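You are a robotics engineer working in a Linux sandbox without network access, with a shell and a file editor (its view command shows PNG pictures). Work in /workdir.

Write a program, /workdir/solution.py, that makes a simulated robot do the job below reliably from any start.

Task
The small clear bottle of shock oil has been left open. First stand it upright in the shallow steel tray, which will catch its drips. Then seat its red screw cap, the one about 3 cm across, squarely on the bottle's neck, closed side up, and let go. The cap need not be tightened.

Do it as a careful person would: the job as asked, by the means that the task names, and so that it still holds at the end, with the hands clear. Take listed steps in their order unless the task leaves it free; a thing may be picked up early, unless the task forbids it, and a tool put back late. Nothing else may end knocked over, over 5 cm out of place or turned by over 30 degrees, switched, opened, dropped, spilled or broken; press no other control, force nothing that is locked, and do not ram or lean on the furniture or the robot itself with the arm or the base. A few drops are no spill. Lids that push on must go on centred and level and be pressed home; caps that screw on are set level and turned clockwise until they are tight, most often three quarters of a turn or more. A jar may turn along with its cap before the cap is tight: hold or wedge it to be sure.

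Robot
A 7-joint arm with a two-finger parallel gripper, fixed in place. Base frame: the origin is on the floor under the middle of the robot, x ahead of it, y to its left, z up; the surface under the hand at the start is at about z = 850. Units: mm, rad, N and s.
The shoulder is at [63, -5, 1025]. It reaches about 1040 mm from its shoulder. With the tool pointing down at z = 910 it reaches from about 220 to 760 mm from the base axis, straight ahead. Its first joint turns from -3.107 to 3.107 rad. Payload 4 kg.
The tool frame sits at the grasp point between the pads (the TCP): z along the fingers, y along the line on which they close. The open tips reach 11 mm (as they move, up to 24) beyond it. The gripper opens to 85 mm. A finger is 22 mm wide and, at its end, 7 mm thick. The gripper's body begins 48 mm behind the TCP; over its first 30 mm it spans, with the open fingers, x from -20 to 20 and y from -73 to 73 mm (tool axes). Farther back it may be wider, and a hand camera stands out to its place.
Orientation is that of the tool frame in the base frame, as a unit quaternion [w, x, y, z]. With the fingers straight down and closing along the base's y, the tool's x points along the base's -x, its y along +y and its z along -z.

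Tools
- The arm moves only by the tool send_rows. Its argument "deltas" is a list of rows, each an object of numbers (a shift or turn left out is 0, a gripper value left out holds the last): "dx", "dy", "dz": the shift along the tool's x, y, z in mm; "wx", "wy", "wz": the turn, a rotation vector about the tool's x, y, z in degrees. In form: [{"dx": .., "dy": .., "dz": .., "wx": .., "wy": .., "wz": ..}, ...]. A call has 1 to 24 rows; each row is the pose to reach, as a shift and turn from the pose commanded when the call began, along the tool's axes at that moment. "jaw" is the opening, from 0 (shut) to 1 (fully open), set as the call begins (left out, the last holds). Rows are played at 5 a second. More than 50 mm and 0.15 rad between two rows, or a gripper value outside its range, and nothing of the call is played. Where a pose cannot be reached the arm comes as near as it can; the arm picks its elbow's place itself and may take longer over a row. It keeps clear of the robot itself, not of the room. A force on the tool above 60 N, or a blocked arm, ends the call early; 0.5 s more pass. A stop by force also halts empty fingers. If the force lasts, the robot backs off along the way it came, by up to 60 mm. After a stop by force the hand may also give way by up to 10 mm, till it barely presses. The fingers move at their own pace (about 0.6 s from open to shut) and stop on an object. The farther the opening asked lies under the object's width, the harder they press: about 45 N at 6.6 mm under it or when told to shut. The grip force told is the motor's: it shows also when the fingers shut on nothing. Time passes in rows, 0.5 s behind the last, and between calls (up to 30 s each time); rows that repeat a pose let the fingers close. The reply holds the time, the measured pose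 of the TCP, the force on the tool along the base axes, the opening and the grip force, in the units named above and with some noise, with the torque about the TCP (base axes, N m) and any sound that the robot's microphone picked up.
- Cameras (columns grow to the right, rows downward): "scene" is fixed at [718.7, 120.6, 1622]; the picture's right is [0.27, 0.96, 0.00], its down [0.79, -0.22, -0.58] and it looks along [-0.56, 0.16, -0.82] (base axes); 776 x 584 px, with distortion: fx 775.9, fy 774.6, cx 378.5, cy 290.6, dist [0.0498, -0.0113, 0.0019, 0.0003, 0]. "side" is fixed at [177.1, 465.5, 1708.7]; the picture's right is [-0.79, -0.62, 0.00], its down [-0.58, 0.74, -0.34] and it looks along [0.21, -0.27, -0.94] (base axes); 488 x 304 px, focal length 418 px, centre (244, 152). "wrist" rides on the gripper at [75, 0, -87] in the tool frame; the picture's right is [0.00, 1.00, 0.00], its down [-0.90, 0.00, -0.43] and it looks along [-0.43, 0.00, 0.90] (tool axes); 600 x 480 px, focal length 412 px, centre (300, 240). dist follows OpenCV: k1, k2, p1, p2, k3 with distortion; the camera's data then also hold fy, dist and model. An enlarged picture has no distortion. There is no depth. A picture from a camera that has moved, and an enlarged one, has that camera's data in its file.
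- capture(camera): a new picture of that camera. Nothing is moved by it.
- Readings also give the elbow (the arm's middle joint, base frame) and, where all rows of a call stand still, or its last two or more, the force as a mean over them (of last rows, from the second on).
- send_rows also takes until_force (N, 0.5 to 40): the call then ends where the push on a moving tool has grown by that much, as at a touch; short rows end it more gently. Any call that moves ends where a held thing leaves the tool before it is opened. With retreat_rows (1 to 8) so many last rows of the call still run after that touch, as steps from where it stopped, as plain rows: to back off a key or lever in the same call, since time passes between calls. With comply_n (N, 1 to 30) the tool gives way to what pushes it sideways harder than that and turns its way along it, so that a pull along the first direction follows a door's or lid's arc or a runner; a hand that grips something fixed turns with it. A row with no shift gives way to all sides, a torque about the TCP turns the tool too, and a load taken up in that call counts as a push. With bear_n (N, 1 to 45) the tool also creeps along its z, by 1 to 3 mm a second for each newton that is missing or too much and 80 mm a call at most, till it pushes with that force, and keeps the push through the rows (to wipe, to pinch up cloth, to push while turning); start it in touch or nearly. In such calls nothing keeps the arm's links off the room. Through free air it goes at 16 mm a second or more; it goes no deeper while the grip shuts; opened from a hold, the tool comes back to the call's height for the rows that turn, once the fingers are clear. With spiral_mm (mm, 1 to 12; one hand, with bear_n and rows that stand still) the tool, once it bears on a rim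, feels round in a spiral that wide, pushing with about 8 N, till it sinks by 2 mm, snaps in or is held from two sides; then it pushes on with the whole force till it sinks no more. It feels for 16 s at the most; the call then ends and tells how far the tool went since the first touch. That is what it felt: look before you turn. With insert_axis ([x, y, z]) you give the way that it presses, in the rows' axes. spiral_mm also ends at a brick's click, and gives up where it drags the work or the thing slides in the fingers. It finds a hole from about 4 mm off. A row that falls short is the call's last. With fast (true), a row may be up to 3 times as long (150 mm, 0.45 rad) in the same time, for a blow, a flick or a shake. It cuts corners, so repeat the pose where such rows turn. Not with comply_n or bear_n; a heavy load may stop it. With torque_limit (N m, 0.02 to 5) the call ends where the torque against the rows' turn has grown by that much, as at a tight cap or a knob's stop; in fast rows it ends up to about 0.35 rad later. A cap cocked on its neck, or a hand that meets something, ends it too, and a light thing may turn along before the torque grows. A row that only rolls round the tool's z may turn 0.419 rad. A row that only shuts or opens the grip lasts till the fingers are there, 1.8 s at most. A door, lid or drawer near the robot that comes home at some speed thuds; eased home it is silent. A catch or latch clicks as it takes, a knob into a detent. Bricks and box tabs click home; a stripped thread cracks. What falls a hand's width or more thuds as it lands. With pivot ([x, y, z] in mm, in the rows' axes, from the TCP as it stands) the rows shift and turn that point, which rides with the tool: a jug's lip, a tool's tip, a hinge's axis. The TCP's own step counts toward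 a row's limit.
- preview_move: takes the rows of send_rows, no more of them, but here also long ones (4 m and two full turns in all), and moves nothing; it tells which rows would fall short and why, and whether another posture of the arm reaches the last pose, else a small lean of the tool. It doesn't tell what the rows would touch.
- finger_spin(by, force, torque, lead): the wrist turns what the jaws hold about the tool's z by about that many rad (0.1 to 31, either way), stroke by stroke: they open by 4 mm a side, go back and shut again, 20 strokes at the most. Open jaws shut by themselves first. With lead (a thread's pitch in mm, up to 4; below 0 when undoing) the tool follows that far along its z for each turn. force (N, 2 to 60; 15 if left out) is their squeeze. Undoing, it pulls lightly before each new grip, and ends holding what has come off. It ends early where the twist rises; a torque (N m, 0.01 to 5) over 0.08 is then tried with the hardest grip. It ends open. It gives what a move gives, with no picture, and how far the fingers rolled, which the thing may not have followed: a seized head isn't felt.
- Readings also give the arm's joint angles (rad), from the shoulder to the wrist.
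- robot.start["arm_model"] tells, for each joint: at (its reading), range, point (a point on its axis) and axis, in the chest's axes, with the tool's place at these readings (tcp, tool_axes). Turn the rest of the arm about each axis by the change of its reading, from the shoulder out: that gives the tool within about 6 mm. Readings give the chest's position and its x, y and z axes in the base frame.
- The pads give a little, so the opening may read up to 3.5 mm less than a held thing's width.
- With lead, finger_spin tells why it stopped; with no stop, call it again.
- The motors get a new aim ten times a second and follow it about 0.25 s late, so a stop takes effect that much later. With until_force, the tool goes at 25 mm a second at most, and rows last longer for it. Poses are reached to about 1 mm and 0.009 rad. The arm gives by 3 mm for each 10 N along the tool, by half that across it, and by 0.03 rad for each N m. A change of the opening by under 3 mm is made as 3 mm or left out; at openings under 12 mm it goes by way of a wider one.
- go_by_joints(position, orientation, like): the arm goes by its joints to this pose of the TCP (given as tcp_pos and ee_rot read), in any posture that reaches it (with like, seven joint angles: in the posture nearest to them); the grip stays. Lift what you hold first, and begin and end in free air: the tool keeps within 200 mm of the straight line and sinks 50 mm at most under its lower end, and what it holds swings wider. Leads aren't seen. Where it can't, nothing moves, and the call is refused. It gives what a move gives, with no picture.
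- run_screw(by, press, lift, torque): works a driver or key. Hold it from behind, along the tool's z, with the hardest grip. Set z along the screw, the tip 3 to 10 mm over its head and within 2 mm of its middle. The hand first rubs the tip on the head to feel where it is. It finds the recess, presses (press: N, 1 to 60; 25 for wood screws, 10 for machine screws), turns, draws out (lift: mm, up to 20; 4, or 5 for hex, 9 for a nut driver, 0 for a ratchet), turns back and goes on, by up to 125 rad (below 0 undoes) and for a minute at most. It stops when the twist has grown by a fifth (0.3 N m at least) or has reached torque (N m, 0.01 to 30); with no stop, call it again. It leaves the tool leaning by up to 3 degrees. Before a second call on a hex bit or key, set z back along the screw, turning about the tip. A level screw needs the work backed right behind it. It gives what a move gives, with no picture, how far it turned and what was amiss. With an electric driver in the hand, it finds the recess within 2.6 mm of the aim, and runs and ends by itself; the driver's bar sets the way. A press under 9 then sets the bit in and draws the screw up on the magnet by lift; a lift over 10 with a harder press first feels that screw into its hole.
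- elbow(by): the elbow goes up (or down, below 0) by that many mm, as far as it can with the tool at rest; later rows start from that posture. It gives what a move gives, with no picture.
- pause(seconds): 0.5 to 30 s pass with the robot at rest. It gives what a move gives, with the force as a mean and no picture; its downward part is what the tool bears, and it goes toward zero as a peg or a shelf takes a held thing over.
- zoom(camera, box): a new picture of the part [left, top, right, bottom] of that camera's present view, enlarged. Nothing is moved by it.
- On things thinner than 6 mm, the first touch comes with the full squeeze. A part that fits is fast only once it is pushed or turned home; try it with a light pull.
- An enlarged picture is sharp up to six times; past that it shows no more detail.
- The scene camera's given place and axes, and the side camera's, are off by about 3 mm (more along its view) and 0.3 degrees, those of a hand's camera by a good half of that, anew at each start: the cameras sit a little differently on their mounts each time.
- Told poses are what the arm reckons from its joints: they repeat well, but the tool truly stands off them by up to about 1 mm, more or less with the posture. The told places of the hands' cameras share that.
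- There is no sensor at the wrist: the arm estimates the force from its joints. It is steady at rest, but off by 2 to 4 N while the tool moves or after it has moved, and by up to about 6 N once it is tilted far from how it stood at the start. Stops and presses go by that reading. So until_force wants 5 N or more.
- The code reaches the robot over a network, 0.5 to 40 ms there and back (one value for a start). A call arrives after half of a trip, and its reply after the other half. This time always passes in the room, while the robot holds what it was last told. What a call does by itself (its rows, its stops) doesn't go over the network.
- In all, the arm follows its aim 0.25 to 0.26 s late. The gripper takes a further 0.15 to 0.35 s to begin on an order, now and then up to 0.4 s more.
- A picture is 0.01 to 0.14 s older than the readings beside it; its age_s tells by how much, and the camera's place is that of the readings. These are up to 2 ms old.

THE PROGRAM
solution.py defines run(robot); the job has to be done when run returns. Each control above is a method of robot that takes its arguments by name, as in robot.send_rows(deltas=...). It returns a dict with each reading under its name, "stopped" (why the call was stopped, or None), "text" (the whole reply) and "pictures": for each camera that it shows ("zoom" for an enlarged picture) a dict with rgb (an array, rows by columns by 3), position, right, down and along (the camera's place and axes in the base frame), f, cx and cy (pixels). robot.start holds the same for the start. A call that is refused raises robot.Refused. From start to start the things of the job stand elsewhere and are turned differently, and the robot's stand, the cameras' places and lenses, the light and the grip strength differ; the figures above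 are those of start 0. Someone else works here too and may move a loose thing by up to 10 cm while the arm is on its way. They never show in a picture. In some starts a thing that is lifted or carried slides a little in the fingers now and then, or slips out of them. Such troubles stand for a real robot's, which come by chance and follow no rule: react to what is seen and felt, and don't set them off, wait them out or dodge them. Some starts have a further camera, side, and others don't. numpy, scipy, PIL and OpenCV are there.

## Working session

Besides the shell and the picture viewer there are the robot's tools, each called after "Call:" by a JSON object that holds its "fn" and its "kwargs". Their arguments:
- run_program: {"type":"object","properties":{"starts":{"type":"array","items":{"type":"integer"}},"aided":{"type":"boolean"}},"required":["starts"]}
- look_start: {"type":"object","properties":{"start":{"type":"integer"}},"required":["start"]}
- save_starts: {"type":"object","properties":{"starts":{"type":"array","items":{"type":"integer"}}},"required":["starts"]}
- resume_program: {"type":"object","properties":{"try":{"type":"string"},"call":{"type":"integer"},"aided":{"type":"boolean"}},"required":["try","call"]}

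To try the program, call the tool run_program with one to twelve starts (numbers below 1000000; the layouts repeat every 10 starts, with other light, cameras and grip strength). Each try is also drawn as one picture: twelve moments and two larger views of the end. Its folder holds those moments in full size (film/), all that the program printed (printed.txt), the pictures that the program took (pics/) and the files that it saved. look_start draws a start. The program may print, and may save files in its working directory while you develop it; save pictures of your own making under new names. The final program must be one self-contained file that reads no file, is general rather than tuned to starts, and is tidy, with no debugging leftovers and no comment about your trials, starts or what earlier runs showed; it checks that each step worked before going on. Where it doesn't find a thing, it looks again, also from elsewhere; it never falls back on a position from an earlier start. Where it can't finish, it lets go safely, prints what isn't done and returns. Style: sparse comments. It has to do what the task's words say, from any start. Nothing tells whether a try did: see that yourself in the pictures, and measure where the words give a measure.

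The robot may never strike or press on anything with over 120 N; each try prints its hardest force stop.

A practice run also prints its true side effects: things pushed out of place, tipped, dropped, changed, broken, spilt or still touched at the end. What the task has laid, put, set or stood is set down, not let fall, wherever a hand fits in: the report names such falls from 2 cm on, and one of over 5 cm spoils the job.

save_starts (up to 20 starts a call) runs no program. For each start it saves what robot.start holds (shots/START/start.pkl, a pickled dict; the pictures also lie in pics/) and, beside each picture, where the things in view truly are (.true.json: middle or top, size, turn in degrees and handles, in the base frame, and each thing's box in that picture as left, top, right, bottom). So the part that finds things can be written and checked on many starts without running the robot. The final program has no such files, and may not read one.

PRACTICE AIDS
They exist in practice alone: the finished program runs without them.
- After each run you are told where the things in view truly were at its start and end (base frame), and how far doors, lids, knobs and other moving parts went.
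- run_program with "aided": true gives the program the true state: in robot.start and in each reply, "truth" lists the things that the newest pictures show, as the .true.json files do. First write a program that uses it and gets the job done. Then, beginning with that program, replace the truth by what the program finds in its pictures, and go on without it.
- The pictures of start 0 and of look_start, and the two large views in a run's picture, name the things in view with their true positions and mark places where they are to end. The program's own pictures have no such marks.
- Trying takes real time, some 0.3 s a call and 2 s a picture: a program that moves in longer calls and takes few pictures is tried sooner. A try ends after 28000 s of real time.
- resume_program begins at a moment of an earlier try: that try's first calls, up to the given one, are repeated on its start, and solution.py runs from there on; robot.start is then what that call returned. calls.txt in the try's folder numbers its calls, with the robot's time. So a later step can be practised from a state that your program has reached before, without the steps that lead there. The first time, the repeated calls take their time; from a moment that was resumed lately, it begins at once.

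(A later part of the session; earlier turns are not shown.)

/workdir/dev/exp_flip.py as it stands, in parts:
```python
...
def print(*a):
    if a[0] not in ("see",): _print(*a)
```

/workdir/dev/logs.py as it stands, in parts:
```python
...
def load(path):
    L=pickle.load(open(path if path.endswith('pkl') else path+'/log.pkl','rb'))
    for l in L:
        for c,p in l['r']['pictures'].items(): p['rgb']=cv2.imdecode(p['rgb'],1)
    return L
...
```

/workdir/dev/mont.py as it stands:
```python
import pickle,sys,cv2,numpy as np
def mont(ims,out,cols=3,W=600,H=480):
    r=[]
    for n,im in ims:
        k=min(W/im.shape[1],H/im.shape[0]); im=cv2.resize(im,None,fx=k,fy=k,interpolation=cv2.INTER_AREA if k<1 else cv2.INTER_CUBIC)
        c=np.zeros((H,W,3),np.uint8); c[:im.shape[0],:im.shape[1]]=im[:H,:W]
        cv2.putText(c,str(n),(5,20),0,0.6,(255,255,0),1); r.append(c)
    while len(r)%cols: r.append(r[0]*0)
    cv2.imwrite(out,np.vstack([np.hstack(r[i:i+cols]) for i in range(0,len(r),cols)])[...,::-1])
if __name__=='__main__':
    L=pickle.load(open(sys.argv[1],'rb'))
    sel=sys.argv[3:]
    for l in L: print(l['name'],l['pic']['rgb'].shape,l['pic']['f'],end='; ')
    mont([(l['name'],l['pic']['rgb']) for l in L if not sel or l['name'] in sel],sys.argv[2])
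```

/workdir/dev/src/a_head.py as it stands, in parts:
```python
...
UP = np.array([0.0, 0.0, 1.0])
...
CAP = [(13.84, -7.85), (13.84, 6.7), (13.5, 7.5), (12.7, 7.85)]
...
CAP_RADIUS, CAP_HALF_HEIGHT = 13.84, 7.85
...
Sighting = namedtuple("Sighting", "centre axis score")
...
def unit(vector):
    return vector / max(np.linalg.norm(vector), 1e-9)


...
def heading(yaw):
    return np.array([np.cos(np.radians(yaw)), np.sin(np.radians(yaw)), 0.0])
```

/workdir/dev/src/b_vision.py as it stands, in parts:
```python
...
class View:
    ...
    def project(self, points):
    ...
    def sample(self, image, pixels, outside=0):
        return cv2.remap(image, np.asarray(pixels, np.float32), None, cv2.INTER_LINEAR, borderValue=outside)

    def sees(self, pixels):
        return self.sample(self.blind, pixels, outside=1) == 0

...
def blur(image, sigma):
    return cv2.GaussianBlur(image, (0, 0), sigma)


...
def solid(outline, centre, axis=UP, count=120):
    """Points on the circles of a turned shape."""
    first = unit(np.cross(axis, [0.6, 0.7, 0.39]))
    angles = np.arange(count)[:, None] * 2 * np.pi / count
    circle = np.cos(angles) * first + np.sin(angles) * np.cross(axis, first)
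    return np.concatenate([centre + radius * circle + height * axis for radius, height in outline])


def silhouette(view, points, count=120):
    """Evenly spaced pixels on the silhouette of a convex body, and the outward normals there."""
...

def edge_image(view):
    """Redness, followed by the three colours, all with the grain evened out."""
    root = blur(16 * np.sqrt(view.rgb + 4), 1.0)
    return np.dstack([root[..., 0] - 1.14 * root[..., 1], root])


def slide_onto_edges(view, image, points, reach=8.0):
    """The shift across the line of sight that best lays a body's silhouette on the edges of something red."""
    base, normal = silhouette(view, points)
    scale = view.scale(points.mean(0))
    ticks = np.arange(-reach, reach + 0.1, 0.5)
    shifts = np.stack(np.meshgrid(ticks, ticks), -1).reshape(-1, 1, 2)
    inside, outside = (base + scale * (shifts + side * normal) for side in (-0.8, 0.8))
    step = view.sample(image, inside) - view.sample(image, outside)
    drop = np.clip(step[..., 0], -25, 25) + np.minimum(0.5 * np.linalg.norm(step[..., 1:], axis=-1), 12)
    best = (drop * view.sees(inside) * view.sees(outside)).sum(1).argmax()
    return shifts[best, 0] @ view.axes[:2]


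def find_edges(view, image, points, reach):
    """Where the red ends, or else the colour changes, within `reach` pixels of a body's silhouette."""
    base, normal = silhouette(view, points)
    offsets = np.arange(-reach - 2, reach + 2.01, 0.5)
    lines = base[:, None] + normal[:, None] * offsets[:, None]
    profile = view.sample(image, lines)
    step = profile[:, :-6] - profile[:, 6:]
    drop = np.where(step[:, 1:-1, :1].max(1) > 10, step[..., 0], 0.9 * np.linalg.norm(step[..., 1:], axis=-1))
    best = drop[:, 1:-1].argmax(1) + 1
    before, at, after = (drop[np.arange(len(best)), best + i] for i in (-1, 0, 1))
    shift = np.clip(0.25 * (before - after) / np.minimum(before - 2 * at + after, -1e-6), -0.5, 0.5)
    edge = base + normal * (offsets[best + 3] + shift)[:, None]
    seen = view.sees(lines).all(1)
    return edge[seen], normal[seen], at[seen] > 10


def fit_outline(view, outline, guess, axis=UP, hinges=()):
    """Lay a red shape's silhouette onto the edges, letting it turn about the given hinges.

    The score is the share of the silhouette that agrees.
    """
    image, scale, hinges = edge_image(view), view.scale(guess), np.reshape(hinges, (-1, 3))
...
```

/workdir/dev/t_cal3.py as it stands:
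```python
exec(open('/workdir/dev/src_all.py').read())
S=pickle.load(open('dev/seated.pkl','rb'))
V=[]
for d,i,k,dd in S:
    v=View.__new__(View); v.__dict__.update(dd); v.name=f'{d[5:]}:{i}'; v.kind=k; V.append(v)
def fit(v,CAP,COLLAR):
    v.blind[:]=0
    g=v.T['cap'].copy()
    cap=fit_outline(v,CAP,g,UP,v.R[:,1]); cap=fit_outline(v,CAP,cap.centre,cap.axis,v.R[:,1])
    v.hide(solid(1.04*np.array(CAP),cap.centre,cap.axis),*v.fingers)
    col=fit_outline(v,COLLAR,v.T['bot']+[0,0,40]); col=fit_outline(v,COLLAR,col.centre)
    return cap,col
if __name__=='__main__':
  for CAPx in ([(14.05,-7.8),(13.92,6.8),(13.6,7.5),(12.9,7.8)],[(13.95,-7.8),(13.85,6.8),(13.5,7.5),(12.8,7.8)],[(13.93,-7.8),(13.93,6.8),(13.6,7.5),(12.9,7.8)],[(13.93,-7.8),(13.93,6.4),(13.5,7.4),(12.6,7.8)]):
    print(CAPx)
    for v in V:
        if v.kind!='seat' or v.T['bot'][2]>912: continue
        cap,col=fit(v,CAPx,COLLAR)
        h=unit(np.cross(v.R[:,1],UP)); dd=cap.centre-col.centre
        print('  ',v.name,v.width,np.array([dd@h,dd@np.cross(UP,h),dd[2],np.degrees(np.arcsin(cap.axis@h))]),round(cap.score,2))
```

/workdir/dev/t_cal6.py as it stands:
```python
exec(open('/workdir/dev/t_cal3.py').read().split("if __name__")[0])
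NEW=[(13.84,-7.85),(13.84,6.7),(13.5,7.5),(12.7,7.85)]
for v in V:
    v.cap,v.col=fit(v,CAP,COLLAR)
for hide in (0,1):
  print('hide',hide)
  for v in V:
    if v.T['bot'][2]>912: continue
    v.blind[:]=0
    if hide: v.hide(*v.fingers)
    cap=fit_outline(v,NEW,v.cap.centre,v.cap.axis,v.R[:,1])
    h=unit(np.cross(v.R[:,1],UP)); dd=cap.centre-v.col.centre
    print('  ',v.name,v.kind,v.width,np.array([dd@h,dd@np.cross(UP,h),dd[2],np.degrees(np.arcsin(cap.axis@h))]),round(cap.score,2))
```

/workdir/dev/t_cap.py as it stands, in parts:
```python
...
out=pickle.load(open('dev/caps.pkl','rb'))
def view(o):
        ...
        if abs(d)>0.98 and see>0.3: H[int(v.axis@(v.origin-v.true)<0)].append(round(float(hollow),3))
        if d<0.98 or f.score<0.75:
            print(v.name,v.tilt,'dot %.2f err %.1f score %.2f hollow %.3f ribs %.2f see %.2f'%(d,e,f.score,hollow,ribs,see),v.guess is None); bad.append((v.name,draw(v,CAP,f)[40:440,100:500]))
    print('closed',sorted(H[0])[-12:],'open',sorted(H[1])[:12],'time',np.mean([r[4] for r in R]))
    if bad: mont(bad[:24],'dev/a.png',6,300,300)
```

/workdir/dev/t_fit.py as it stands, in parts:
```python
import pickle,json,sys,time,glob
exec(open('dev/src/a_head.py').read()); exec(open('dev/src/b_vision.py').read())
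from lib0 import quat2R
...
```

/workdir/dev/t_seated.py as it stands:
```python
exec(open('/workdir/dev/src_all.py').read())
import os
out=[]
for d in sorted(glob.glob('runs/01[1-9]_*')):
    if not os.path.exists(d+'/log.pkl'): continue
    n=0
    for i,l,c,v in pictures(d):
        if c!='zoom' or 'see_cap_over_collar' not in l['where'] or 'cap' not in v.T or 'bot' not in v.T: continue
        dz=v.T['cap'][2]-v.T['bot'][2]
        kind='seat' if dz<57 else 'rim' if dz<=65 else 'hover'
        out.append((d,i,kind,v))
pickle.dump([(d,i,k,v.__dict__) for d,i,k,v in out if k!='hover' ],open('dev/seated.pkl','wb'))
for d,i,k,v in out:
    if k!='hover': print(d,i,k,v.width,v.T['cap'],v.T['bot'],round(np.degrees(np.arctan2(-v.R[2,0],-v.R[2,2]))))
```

View /workdir/dev/a.png

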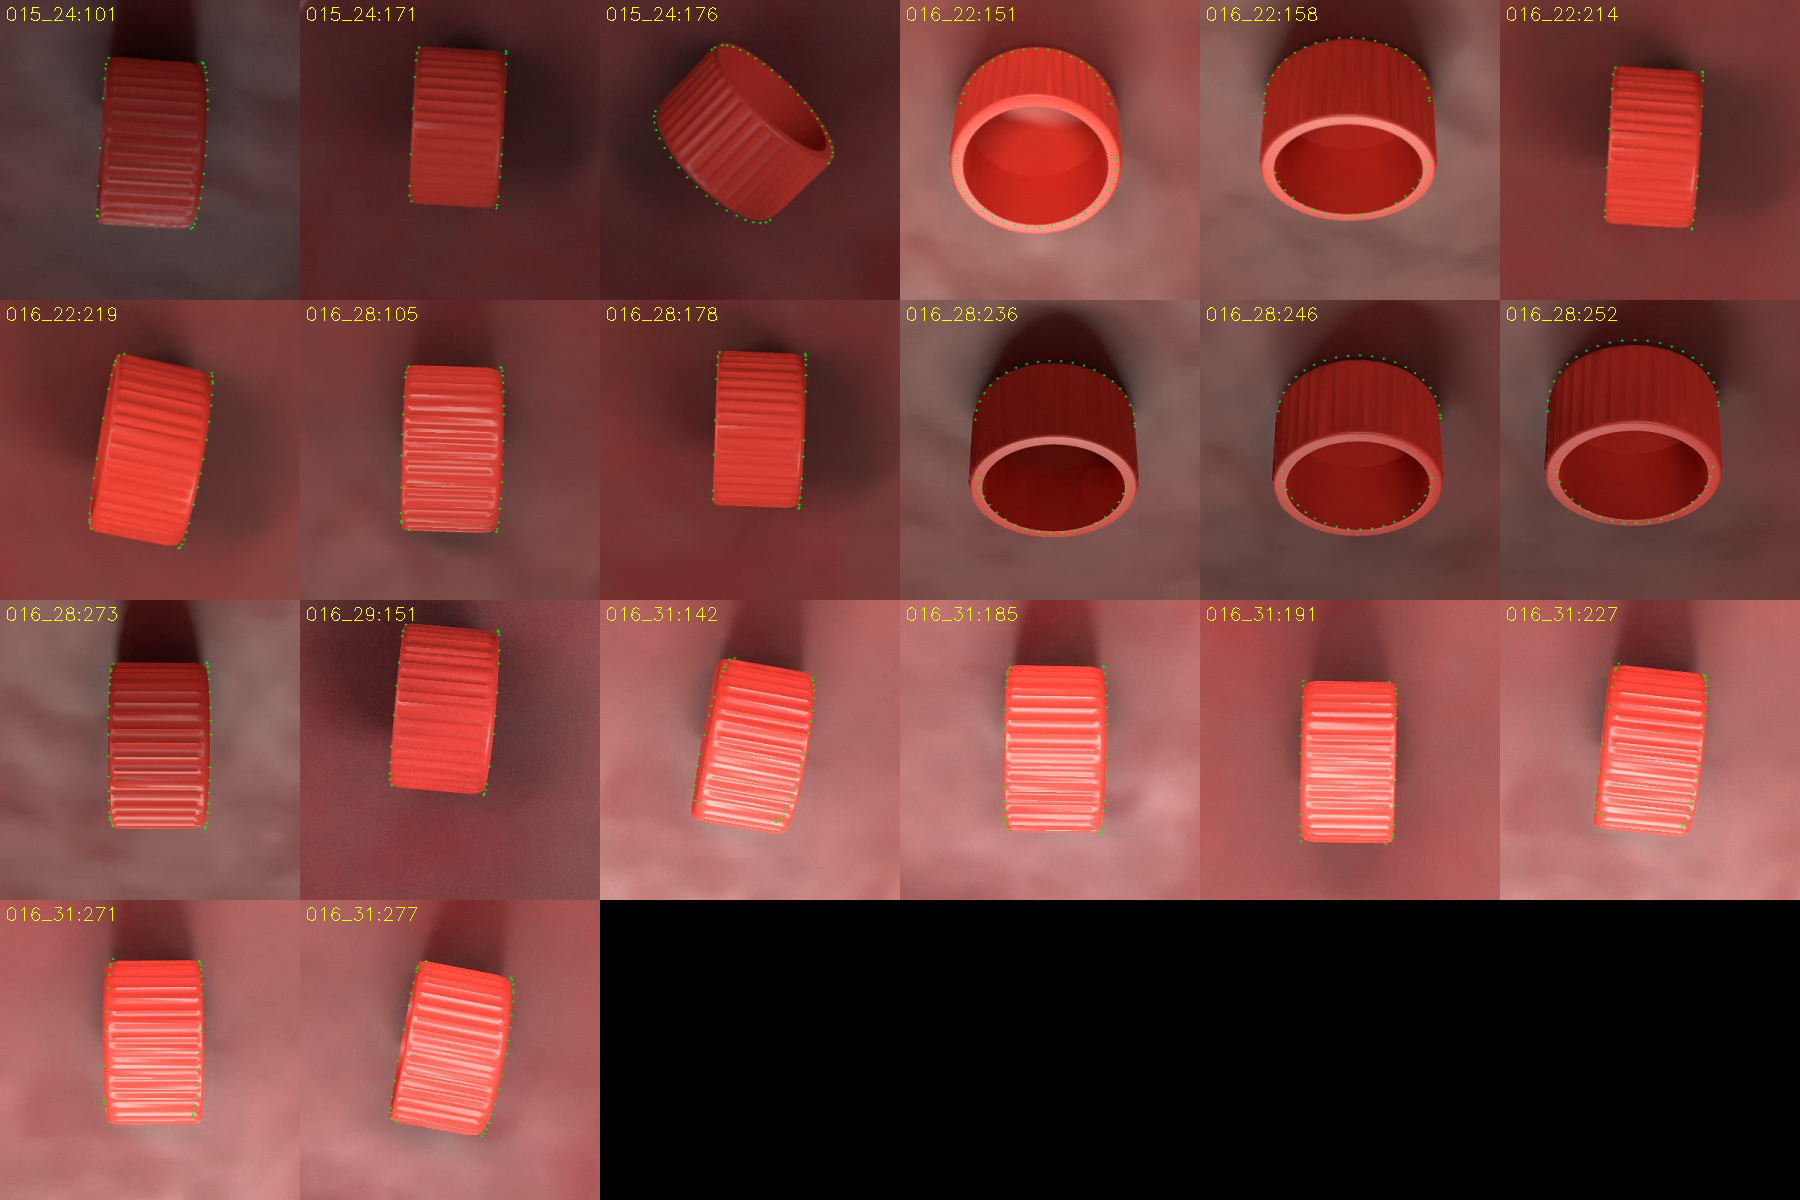

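```bash
cd /workdir; python - <<'EOF'
p='dev/src/b_vision.py'; s=open(p).read()
s=s[:s.index("def edge_image")]+'''def edge_image(view):
    """Redness, followed by the three colours, all with the grain evened out."""
    root = blur(16 * np.sqrt(view.rgb + 4), 1.0)
    return np.dstack([root[..., 0] - 1.14 * root[..., 1], root])


def slide_onto_edges(view, image, points, loose, reach=8.0):
    """The shift across the line of sight that best lays a body's silhouette on the edges of something red."""
    base, normal = silhouette(view, points)
    scale = view.scale(points.mean(0))
    ticks = np.arange(-reach, reach + 0.1, 0.5)
    shifts = np.stack(np.meshgrid(ticks, ticks), -1).reshape(-1, 1, 2)
    inside, outside, far = (base + scale * (shifts + side * normal) for side in (-0.8, 0.8, 2.4))
    step, beyond = (view.sample(image, a) - view.sample(image, b) for a, b in ((inside, outside), (outside, far)))
    drop = np.clip(step[..., 0], -25, 25)
    if loose:
        change, further = (np.minimum(np.linalg.norm(d[..., 1:], axis=-1), 30) for d in (step, beyond))
        drop = drop / 2 + change - further
    best = (drop * view.sees(inside) * view.sees(outside)).sum(1).argmax()
    return shifts[best, 0] @ view.axes[:2]


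def find_edges(view, image, points, reach, loose):
    """Edges within `reach` pixels of a body's silhouette.

    An edge is where the red ends, or else where the colour changes; on plain ground (`loose`) it is the outermost change.
    """
    base, normal = silhouette(view, points)
    offsets = np.arange(-reach - 2, reach + 2.01, 0.5)
    lines = base[:, None] + normal[:, None] * offsets[:, None]
    profile = view.sample(image, lines)
    step = profile[:, :-6] - profile[:, 6:]
    drop = 0.9 * np.linalg.norm(step[..., 1:], axis=-1)
    if loose:
        crest = (drop[:, 1:-1] >= np.maximum(drop[:, :-2], drop[:, 2:])) & (drop[:, 1:-1] > np.maximum(10, 0.3 * drop.max(1))[:, None])
        best = drop.shape[1] - 2 - crest[:, ::-1].argmax(1)
        drop *= crest.any(1)[:, None]
    else:
        drop = np.where(step[:, 1:-1, :1].max(1) > 10, step[..., 0], drop)
        best = drop[:, 1:-1].argmax(1) + 1
    before, at, after = (drop[np.arange(len(best)), best + i] for i in (-1, 0, 1))
    shift = np.clip(0.25 * (before - after) / np.minimum(before - 2 * at + after, -1e-6), -0.5, 0.5)
    edge = base + normal * (offsets[best + 3] + shift)[:, None]
    seen = view.sees(lines).all(1)
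    return edge[seen], normal[seen], at[seen] > 10


def fit_outline(view, outline, guess, axis=UP, hinges=(), loose=False):
    """Lay a red shape's silhouette onto the edges, letting it turn about the given hinges.

    The score is the share of the silhouette that agrees.
    """
    image, scale, hinges = edge_image(view), view.scale(guess), np.reshape(hinges, (-1, 3))

    def placed(x):
        return guess + x[:3], Rotation.from_rotvec(x[3:] @ hinges, degrees=True).apply(axis)

    def misfit(x):
        pixels = view.project(solid(outline, *placed(x)))
        return ((normal @ pixels.T).max(1) - (normal * edge).sum(1)) / scale

    best = np.append(slide_onto_edges(view, image, solid(outline, guess, axis), loose), np.zeros(len(hinges)))
    for reach in (2.0, 1.2, 0.7, 0.6):
        edge, normal, strong = find_edges(view, image, solid(outline, *placed(best)), max(reach * scale, 2.0), loose)
        if strong.sum() < 20:
            return Sighting(guess, axis, 0.0)
        best = least_squares(lambda x: np.append(misfit(x)[strong], 0.005 * x[2:]), best, loss="cauchy",
                             f_scale=reach / 6, x_scale=10.0, max_nfev=15).x
    return Sighting(*placed(best), float(np.mean(strong & (abs(misfit(best)) < max(0.3, 0.8 / scale)))))


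def cap_surface(view, cap):
    """The end of a cap that faces the camera: its normal, how much it looks open, and how well the ribs agree."""
    sight = unit(view.origin - cap.centre)
    facing = cap.axis * np.copysign(1, cap.axis @ sight)
    shade = np.log(blur(view.rgb, 0.15 * view.scale(cap.centre)).sum(-1) + 30)

    def rings(outline):
        points = solid(outline, cap.centre, facing, 200).reshape(len(outline), -1, 3)
        return points, view.sample(shade, view.project(points))

    def ripple(values):
        return abs(2 * values - np.roll(values, 2, 1) - np.roll(values, -2, 1))

    _, face = rings([(radius, CAP_HALF_HEIGHT) for radius in (8.5, 9.5, 10.8, 12.0)])
    points, wall = rings([(CAP_RADIUS, height) for height in (-5, -2, 1, 4)])
    shown = (points[1] - points[1].mean(0)) @ sight > 0
    hollow = np.median(abs(face[3] - 2 * face[2] + face[1]))
    return facing, hollow, np.log((ripple(wall)[:, shown].mean() + 0.002) / (ripple(face[:2]).mean() + 0.002))


def fit_cap(view, guess):
    """A loose cap, however it lies; `axis` points to its closed side."""
    raised = guess + (view.origin - guess) * (CAP_RADIUS - CAP_HALF_HEIGHT) / (view.origin - guess)[2]
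    fits = [fit_outline(view, CAP, guess, UP, loose=True)]
    fits += [fit_outline(view, CAP, raised, heading(yaw), [UP], loose=True) for yaw in range(0, 180, 36)]
    best = max(fits, key=lambda fit: fit.score + 0.1 * np.clip(cap_surface(view, fit)[2], -1, 1))
    facing, hollow, _ = cap_surface(view, best)
    hinges = [UP] if abs(facing[2]) < 0.5 else []
    return fit_outline(view, CAP, best.centre, -facing if hollow > 0.05 else facing, hinges, loose=True)

'''
open(p,'w').write(s)
p='dev/t_cap.py'; s=open(p).read()
s=s.replace("Pool(6)","Pool(2)").replace("if d<0.98 or f.score<0.75:","if (d if see>0.15 else abs(d))<0.98 or f.score<0.8:")
s=s.replace("    print('closed'","""    import collections; Z=collections.defaultdict(list)
    for o,r in zip(out,R): Z[(round(o['tilt']/90),np.linalg.norm(o['origin']-o['true'])>220)].append(r[0].centre[2]-(863.84 if 60<o['tilt']<120 else 857.85))
    for k in sorted(Z): print(k,np.percentile(Z[k],[0,10,50,90,100]))
    pickle.dump(R,open('dev/fits.pkl','wb'))
    print('closed'""")
open(p,'w').write(s)
EOF
OMP_NUM_THREADS=1 python dev/t_cap.py
```

```text
015_24:92 90 dot -1.00 err 2.5 score 0.96 hollow 0.026 ribs 2.89 see 0.18 False
015_24:176 90 dot -1.00 err 1.9 score 1.00 hollow 0.097 ribs 2.39 see 0.32 False
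(0, np.False_) [-0.48  0.57  1.3   1.95  2.4 ]
(0, np.True_) [-0.45  1.03  1.65  2.24  2.71]
(1, np.False_) [ 0.01  0.47  1.13  2.62  4.44]
(1, np.True_) [ 2.14  2.48  3.94  5.89  7.06]
(2, np.False_) [ 0.14  0.54  1.05  1.85  2.62]
(2, np.True_) [-0.81 -0.62  0.71  1.86  1.98]
closed [0.023, 0.024, 0.026, 0.026, 0.026, 0.031, 0.033, 0.038, 0.039, 0.039, 0.041, 0.041] open [0.059, 0.063, 0.074, 0.081, 0.084, 0.096, 0.097, 0.107, 0.117, 0.122, 0.128, 0.141] time 0.4377340101959682
```

```bash
cd /workdir; python dev/t_seated.py > /dev/null; sed -i 's/^for hide in (0,1):/for hide in (0,):/; s/    if v.T\[.bot.\]\[2\]>912: continue/    if v.T["bot"][2]>912 or v.kind!="seat": continue/; s/round(cap.score,2))/round(cap.score,2),round(v.col.score,2))/' dev/t_cal6.py; sed -i 's/g=v.T\[.cap.\].copy()/g=v.T["cap"].copy(); g=fit_outline(v,CAP,g).centre/' dev/t_cal3.py; python dev/t_cal6.py; cat > dev/v.py <<'EOF'
exec(open('/workdir/dev/src_all.py').read())
out=pickle.load(open('dev/caps.pkl','rb')); R=pickle.load(open('dev/fits.pkl','rb'))
for t in (0,1,2):
    S=[(round(o['spot'],2),o['name']) for o in out if round(o['tilt']/90)==t and np.linalg.norm(o['origin']-o['true'])>250]
    print(t,len(S),sorted(S)[:5])
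    H=[round(float(r[1]),3) for o,r in zip(out,R) if round(o['tilt']/90)==t]; print('   hollow',sorted(H)[:3],sorted(H)[-3:],'score',sorted(round(r[0].score,2) for o,r in zip(out,R) if round(o['tilt']/90)==t)[:4])
EOF
python dev/v.py
```

```text
hide 0
   012_start20:98 seat 27.7 [ -9.76  -3.    18.58 -14.48] 0.57 0.0
   012_start20:102 seat 49.5 [ 20.38   0.05  -5.88 -16.32] 0.51 0.62
   012_start21:128 seat 27.5 [-0.14 -0.01 15.5  -0.17] 0.95 1.0
   012_start21:132 seat 49.5 [-0.25 -0.02 15.89  0.92] 0.88 1.0
   013_start20:81 seat 27.7 [ -8.9   -2.24  18.43 -14.54] 0.57 0.0
   013_start21:122 seat 27.5 [-0.05 -0.   15.41 -0.06] 0.95 1.0
   013_start26:69 seat 27.5 [ 0.28  0.03 15.2  -0.97] 0.93 1.0
   015_start24:253 seat 50.0 [-0.43  0.   16.26 -0.34] 0.85 1.0
   016_start28:338 seat 50.0 [-0.18  0.01 15.83  1.38] 0.86 1.0
   016_start29:305 seat 50.3 [-0.06  0.03 15.55  0.45] 0.88 1.0
0 25 [(0.42, '012_20:39'), (0.42, '013_20:46'), (0.45, '016_28:43'), (0.46, '015_24:216'), (0.46, '015_24:39')]
   hollow [0.004, 0.004, 0.005] [0.039, 0.041, 0.041] score [0.8, 0.82, 0.83, 0.84]
1 24 [(0.31, '016_28:178'), (0.31, '016_31:191'), (0.32, '015_24:97'), (0.32, '016_28:269'), (0.33, '015_24:83')]
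   hollow [0.006, 0.008, 0.009] [0.349, 0.355, 0.374] score [0.89, 0.89, 0.91, 0.91]
2 8 [(0.33, '015_24:125'), (0.33, '016_27:134'), (0.34, '016_28:227'), (0.37, '016_22:128'), (0.37, '016_22:170')]
   hollow [0.226, 0.266, 0.278] [0.756, 0.986, 1.026] score [0.83, 0.86, 0.87, 0.88]
```

```bash
cd /workdir; ls; ls dev dev/src runs | head -100; wc -l dev/src/*.py; cat dev/build.sh
```

```text
__pycache__
dev
pics
runs
shots
solution.py
start0
dev:
a.png
aided.py
build.sh
calls.py
caps.pkl
exp1.py
exp_flip.py
exp_seat.py
fits.pkl
handview.py
lib0.py
logger.py
logs.py
m_scene0.png
m_scene1.png
m_side0.png
m_side1.png
m_wrist0.png
m_wrist1.png
mkcaps.py
mont.py
seated.pkl
seated2.pkl
show.py
src
src_all.py
src_v1
summ.py
t_bare.py
t_cal.py
t_cal2.py
t_cal3.py
t_cal4.py
t_cal5.py
t_cal6.py
t_cap.py
t_fit.py
t_g.py
t_inv.py
t_k.py
t_m.py
t_seat.py
t_seated.py
t_spot.py
t_tray.py
t_x.py
t_z.py
t_z2.py
v.py

dev/src:
a_head.py
b_vision.py
c_arm.py
d_eyes.py
e_job.py

runs:
002_start0
003_start0
004_start0
005_start0
006_start0
007_start0
008_start0
009_start1
009_start2
009_start3
009_start6
010_start10
010_start11
010_start12
010_start13
010_start2
010_start4
010_start5
010_start7
010_start8
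010_start9
011_start20
011_start21
012_start20
012_start21
012_start22
012_start23
013_start20
013_start21
013_start24
013_start26
014_start24
015_start24
016_start22
016_start25
016_start27
016_start28
016_start29
016_start31
   79 dev/src/a_head.py
  266 dev/src/b_vision.py
  159 dev/src/c_arm.py
  157 dev/src/d_eyes.py
  329 dev/src/e_job.py
  990 total
#!/bin/bash
# usage: build.sh [extra files...]
cd /workdir; cat dev/src/[a-e]_*.py "$@" > solution.py; python -m py_compile solution.py && wc -l solution.py
```

```bash
cd /workdir; cat dev/src/a_head.py dev/src/b_vision.py
```

```text
"""Stand the open shock oil bottle in the steel tray, then seat its red cap on the neck.

Lengths are in mm and in the base frame. A hand pose is (x, y, z, yaw, lean): the point between
the finger tips, the way that the hand camera faces and how far the fingers tip that way, in degrees.
"""
from collections import namedtuple
from contextlib import suppress

import cv2
import numpy as np
from scipy import ndimage
from scipy.optimize import least_squares
from scipy.spatial.transform import Rotation

UP = np.array([0.0, 0.0, 1.0])
BENCH_Z = 850.0

# Turned shapes as (radius, height above the middle).
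CAP = [(13.84, -7.85), (13.84, 6.7), (13.5, 7.5), (12.7, 7.85)]
COLLAR = [(13.93, -0.55), (13.93, 0.55)]
BOTTLE = [(23.0, -97.0), (23.0, -18.0), (15.0, 0.0), (12.0, 17.0)]
CAP_RADIUS, CAP_HALF_HEIGHT = 13.84, 7.85
COLLAR_HEIGHT = 96.5      # the bottle's red collar, above its foot
BOTTLE_RADIUS, NECK_WIDTH, NECK_HEIGHT = 21.0, 22.0, 16.5
CAP_SEATED, CAP_ON_RIM = 15.4, 24.2      # the cap's middle above the collar
TRAY_HALF, TRAY_RIM, TRAY_FLOOR = np.array([65.0, 42.5]), 20.0, 2.0

PINCH = 19.0              # from the TCP to the point between the finger tips
CAMERA_AXIS = np.array([-0.43, 0.0, 0.9])
TRAVEL = 240.0            # height above the bench of the empty hand
UPPER_ARM, FOREARM, HAND_LENGTH = 421.0, 315.0, 328.0
WRIST_REACH, WRIST_BEND = 680.0, np.radians(111)
TURNS = np.arange(-30.0, -331.0, -15.0)      # yaws, against the bearing, that the last joint allows
LEANS = (10.0, 20.0, 30.0)
LEAN_BACK, LEAN_AHEAD = -52.0, 38.0          # as far as the hand can lean at the bench
OPENING = 50.0

Sighting = namedtuple("Sighting", "centre axis score")
Hold = namedtuple("Hold", "width home")


class Setback(Exception):
    """A step did not work; the job can be taken up again after a new look."""


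class OutOfReach(Setback):
    """The arm fell short of a pose."""


class GiveUp(Exception):
    """The job cannot be finished."""


def unit(vector):
    return vector / max(np.linalg.norm(vector), 1e-9)


def apart(a, b):
    """Level distance."""
    return np.linalg.norm(np.asarray(a)[..., :2] - np.asarray(b)[..., :2], axis=-1)


def at_height(place, z):
    """A point or pose, brought to another height."""
    return np.array([place[0], place[1], z, *place[3:]])


def shifted(place, shift):
    return np.array([*(place[:3] + shift), *place[3:]])


def yaw_of(vector):
    return np.degrees(np.arctan2(vector[1], vector[0]))


def heading(yaw):
    return np.array([np.cos(np.radians(yaw)), np.sin(np.radians(yaw)), 0.0])


# ---------------------------------------------------------------- pictures

class View:
    """A picture with its camera; `blind` marks the pixels that are to be left out."""

    def __init__(self, picture):
        self.rgb = picture["rgb"].astype(np.float32)
        self.size = np.array(self.rgb.shape[1::-1])
        self.origin = np.array(picture["position"], float)
        self.axes = np.array([picture[k] for k in ("right", "down", "along")], float)
        self.focal = np.array([picture["f"], picture.get("fy", picture["f"])])
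        self.centre = np.array([picture["cx"], picture["cy"]]) - 0.5
        self.dist = picture.get("dist")
        self.blind = np.zeros(self.rgb.shape[:2], np.uint8)

    def project(self, points):
        local = (np.asarray(points) - self.origin) @ self.axes.T
        depth = np.maximum(local[..., 2], 1e-3)
        x, y = (np.clip(local[..., i] / depth, -20, 20) for i in (0, 1))
        if self.dist is not None:
            k1, k2, p1, p2, k3 = self.dist[:5]
            rr = np.minimum(x * x + y * y, 1.0)
            gain = 1 + rr * (k1 + rr * (k2 + rr * k3))
            x, y = (x * gain + 2 * p1 * x * y + p2 * (rr + 2 * x * x),
                    y * gain + 2 * p2 * x * y + p1 * (rr + 2 * y * y))
        return np.stack([x, y], -1) * self.focal + self.centre

    def scale(self, point):
        """Pixels per mm at a point."""
        return self.focal[0] / max((point - self.origin) @ self.axes[2], 1.0)

    def back_off(self, distance):
        self.origin = self.origin - distance * self.axes[2]
        return self

    def hide(self, *bodies):
        for points in bodies:
            hull = cv2.convexHull(np.round(self.project(points)).astype(np.int32))
            cv2.fillConvexPoly(self.blind, hull, 1)
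        return self

    def sample(self, image, pixels, outside=0):
        return cv2.remap(image, np.asarray(pixels, np.float32), None, cv2.INTER_LINEAR, borderValue=outside)

    def sees(self, pixels):
        return self.sample(self.blind, pixels, outside=1) == 0

    def from_above(self, middle, half, step):
        """The picture laid onto the level plane through `middle`: places, colours, validity."""
        ticks = np.arange(-half, half + step / 2, step)
        x, y = np.meshgrid(ticks, ticks)
        places = np.stack([x, y, 0 * x], -1) + middle
        pixels = self.project(places)
        shrink = step * self.scale(middle)
        rgb = blur(self.rgb, 0.4 * shrink) if 1.5 < shrink < 30 else self.rgb
        return places, self.sample(rgb, pixels), self.sees(pixels)


def blur(image, sigma):
    return cv2.GaussianBlur(image, (0, 0), sigma)


def redness(rgb):
    return rgb[..., 0] - 1.3 * rgb[..., 1]


def emptiness(view):
    """Per pixel: positive where the bench, the mat or the floor shows, negative on things."""
    red, green, blue = np.moveaxis(np.log(blur(view.rgb, 1.5) + 12), -1, 0)
    smooth = blur(abs(green - blur(green, 3.0)), 3.0) < 0.035
    coloured = (red - green > 0.25) | (blue - red > 0.4)
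    vote = np.select([view.blind > 0, smooth & coloured, smooth & (green > np.log(75))], [0, 10, 1], -1)
    return vote.astype(np.float32)


def peaks(places, score, least, spacing, count=4):
    found, score = [], score.copy()
    while len(found) < count and score.max() > least:
        at = np.unravel_index(score.argmax(), score.shape)
        found.append((at, Sighting(places[at], UP, float(score[at]))))
        score[apart(places, places[at]) < spacing] = least
    return found


def around(image, radius, count):
    """The image as read at `count` points on a circle round each pixel."""
    shifts = [np.column_stack([np.eye(2), radius * heading(360 * i / count)[:2]]) for i in range(count)]
    return np.array([cv2.warpAffine(image, s, image.shape[::-1], borderMode=cv2.BORDER_REPLICATE) for s in shifts])


def spot_caps(view, middle, half, step=2.0):
    """Cap-sized patches that are redder than all that surrounds them, best first."""
    places, rgb, valid = view.from_above(middle, half, step)
    red = blur(redness(rgb), 1.5 / step)
    inner = np.concatenate([around(red, 8.5 / step, 8), red[None]])
    inner = (inner.mean(0) + inner.min(0)) / 2
    outer = np.sort(around(red, 23 / step, 16), axis=0)[-3]
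    score = (inner - np.maximum(outer, 0)) / (np.maximum(inner, 0) + 40)
    return [sighting for _, sighting in peaks(places, score * valid, 0.1, 25)]


def spot_collars(view, middle, half, step=1.25):
    """Thin red rings of the collar's size, best first."""
    places, rgb, valid = view.from_above(middle, half, step)
    red = blur(redness(rgb), 0.6 / step)
    ring = around(red, 12.6 / step, 16)
    beside = np.maximum(around(red, 17 / step, 16), around(red, 8 / step, 16))
    contrast = np.clip((ring - np.maximum(beside, 0)) / (np.maximum(ring, 0) + 40), -0.3, 0.4)
    return [sighting for _, sighting in peaks(places, contrast.mean(0) * valid, 0.06, 25)]


def spot_trays(view, middle, half, step=2.5):
    """Grey oblongs of the tray's size on a coloured ground, best first; `axis` is the long side."""
    places, rgb, valid = view.from_above(middle, half, step)
    red, green, blue = np.moveaxis(np.log(rgb + 8), -1, 0)
    colour = np.maximum(abs(red + blue - 2 * green), (blue - red) / 2.5)
    grey = np.clip((0.2 - colour) / 0.06, -1, 1) * valid
    ticks = np.arange(-int(105 / step), int(105 / step) + 1) * step
    grid = np.stack(np.meshgrid(ticks, ticks), -1)

    def mean_over(area):
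        total, seen = (cv2.filter2D(image.astype(np.float32), -1, area / area.sum(), borderType=cv2.BORDER_CONSTANT)
                       for image in (grey, valid))
        return total / np.maximum(seen, 0.7)

    # The outer wall that faces the camera may look grey or mirror the bench, so it counts for neither.
    wall = (view.origin - middle) * TRAY_RIM / (view.origin - middle)[2]
    axes, scores = [heading(yaw) for yaw in range(0, 180, 5)], []
    for axis in axes:
        rim, foot = (beyond_tray(grid, Sighting(centre, axis, 0)) for centre in (0 * wall, wall))
        inside = np.clip(0.5 - rim / step, 0, 1) * np.where(rim > -10, 1.0, 0.3)
        border = np.clip(0.5 + (5 - abs(np.minimum(rim, foot) - 6)) / step, 0, 1)
        scores.append((mean_over(inside) - mean_over(border)) / 2)
    best = np.argmax(scores, axis=0)
    return [sighting._replace(axis=axes[best[at]]) for at, sighting in peaks(places, np.max(scores, axis=0), 0.4, 80)]


def beyond_tray(points, tray):
    """How far points lie outside the tray's outline; negative inside."""
    sides = np.column_stack([tray.axis[:2], np.cross(UP, tray.axis)[:2]])
    return (abs((points[..., :2] - tray.centre[:2]) @ sides) - TRAY_HALF).max(-1)


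def solid(outline, centre, axis=UP, count=120):
    """Points on the circles of a turned shape."""
    first = unit(np.cross(axis, [0.6, 0.7, 0.39]))
    angles = np.arange(count)[:, None] * 2 * np.pi / count
    circle = np.cos(angles) * first + np.sin(angles) * np.cross(axis, first)
    return np.concatenate([centre + radius * circle + height * axis for radius, height in outline])


def silhouette(view, points, count=120):
    """Evenly spaced pixels on the silhouette of a convex body, and the outward normals there."""
    hull = cv2.convexHull(view.project(points).astype(np.float32))[:, 0].astype(float)
    sides = np.roll(hull, -1, 0) - hull
    lengths = np.linalg.norm(sides, axis=1) + 1e-9
    ends = np.cumsum(lengths)
    marks = (np.arange(count) + 0.5) / count * ends[-1]
    side = np.searchsorted(ends, marks)
    tangent = sides[side] / lengths[side, None]
    base = hull[side] + tangent * (marks - ends[side] + lengths[side])[:, None]
    normal = tangent[:, ::-1] * [1, -1]
    return base, normal * np.sign(((base - hull.mean(0)) * normal).sum(1))[:, None]


def edge_image(view):
    """Redness, followed by the three colours, all with the grain evened out."""
    root = blur(16 * np.sqrt(view.rgb + 4), 1.0)
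    return np.dstack([root[..., 0] - 1.14 * root[..., 1], root])


def slide_onto_edges(view, image, points, loose, reach=8.0):
    """The shift across the line of sight that best lays a body's silhouette on the edges of something red."""
    base, normal = silhouette(view, points)
    scale = view.scale(points.mean(0))
    ticks = np.arange(-reach, reach + 0.1, 0.5)
    shifts = np.stack(np.meshgrid(ticks, ticks), -1).reshape(-1, 1, 2)
    inside, outside, far = (base + scale * (shifts + side * normal) for side in (-0.8, 0.8, 2.4))
    step, beyond = (view.sample(image, a) - view.sample(image, b) for a, b in ((inside, outside), (outside, far)))
    drop = np.clip(step[..., 0], -25, 25)
    if loose:
        change, further = (np.minimum(np.linalg.norm(d[..., 1:], axis=-1), 30) for d in (step, beyond))
        drop = drop / 2 + change - further
    best = (drop * view.sees(inside) * view.sees(outside)).sum(1).argmax()
    return shifts[best, 0] @ view.axes[:2]


def find_edges(view, image, points, reach, loose):
    """Edges within `reach` pixels of a body's silhouette.

    An edge is where the red ends, or else where the colour changes; on plain ground (`loose`) it is the outermost change.
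    """
    base, normal = silhouette(view, points)
    offsets = np.arange(-reach - 2, reach + 2.01, 0.5)
    lines = base[:, None] + normal[:, None] * offsets[:, None]
    profile = view.sample(image, lines)
    step = profile[:, :-6] - profile[:, 6:]
    drop = 0.9 * np.linalg.norm(step[..., 1:], axis=-1)
    if loose:
        crest = (drop[:, 1:-1] >= np.maximum(drop[:, :-2], drop[:, 2:])) & (drop[:, 1:-1] > np.maximum(10, 0.3 * drop.max(1))[:, None])
        best = drop.shape[1] - 2 - crest[:, ::-1].argmax(1)
        drop *= crest.any(1)[:, None]
    else:
        drop = np.where(step[:, 1:-1, :1].max(1) > 10, step[..., 0], drop)
        best = drop[:, 1:-1].argmax(1) + 1
    before, at, after = (drop[np.arange(len(best)), best + i] for i in (-1, 0, 1))
    shift = np.clip(0.25 * (before - after) / np.minimum(before - 2 * at + after, -1e-6), -0.5, 0.5)
    edge = base + normal * (offsets[best + 3] + shift)[:, None]
    seen = view.sees(lines).all(1)
    return edge[seen], normal[seen], at[seen] > 10


def fit_outline(view, outline, guess, axis=UP, hinges=(), loose=False):
    """Lay a red shape's silhouette onto the edges, letting it turn about the given hinges.

    The score is the share of the silhouette that agrees.
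    """
    image, scale, hinges = edge_image(view), view.scale(guess), np.reshape(hinges, (-1, 3))

    def placed(x):
        return guess + x[:3], Rotation.from_rotvec(x[3:] @ hinges, degrees=True).apply(axis)

    def misfit(x):
        pixels = view.project(solid(outline, *placed(x)))
        return ((normal @ pixels.T).max(1) - (normal * edge).sum(1)) / scale

    best = np.append(slide_onto_edges(view, image, solid(outline, guess, axis), loose), np.zeros(len(hinges)))
    for reach in (2.0, 1.2, 0.7, 0.6):
        edge, normal, strong = find_edges(view, image, solid(outline, *placed(best)), max(reach * scale, 2.0), loose)
        if strong.sum() < 20:
            return Sighting(guess, axis, 0.0)
        best = least_squares(lambda x: np.append(misfit(x)[strong], 0.005 * x[2:]), best, loss="cauchy",
                             f_scale=reach / 6, x_scale=10.0, max_nfev=15).x
    return Sighting(*placed(best), float(np.mean(strong & (abs(misfit(best)) < max(0.3, 0.8 / scale)))))


def cap_surface(view, cap):
    """The end of a cap that faces the camera: its normal, how much it looks open, and how well the ribs agree."""
    sight = unit(view.origin - cap.centre)
    facing = cap.axis * np.copysign(1, cap.axis @ sight)
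    shade = np.log(blur(view.rgb, 0.15 * view.scale(cap.centre)).sum(-1) + 30)

    def rings(outline):
        points = solid(outline, cap.centre, facing, 200).reshape(len(outline), -1, 3)
        return points, view.sample(shade, view.project(points))

    def ripple(values):
        return abs(2 * values - np.roll(values, 2, 1) - np.roll(values, -2, 1))

    _, face = rings([(radius, CAP_HALF_HEIGHT) for radius in (8.5, 9.5, 10.8, 12.0)])
    points, wall = rings([(CAP_RADIUS, height) for height in (-5, -2, 1, 4)])
    shown = (points[1] - points[1].mean(0)) @ sight > 0
    hollow = np.median(abs(face[3] - 2 * face[2] + face[1]))
    return facing, hollow, np.log((ripple(wall)[:, shown].mean() + 0.002) / (ripple(face[:2]).mean() + 0.002))


def fit_cap(view, guess):
    """A loose cap, however it lies; `axis` points to its closed side."""
    raised = guess + (view.origin - guess) * (CAP_RADIUS - CAP_HALF_HEIGHT) / (view.origin - guess)[2]
    fits = [fit_outline(view, CAP, guess, UP, loose=True)]
    fits += [fit_outline(view, CAP, raised, heading(yaw), [UP], loose=True) for yaw in range(0, 180, 36)]
    best = max(fits, key=lambda fit: fit.score + 0.1 * np.clip(cap_surface(view, fit)[2], -1, 1))
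    facing, hollow, _ = cap_surface(view, best)
    hinges = [UP] if abs(facing[2]) < 0.5 else []
    return fit_outline(view, CAP, best.centre, -facing if hollow > 0.05 else facing, hinges, loose=True)
```

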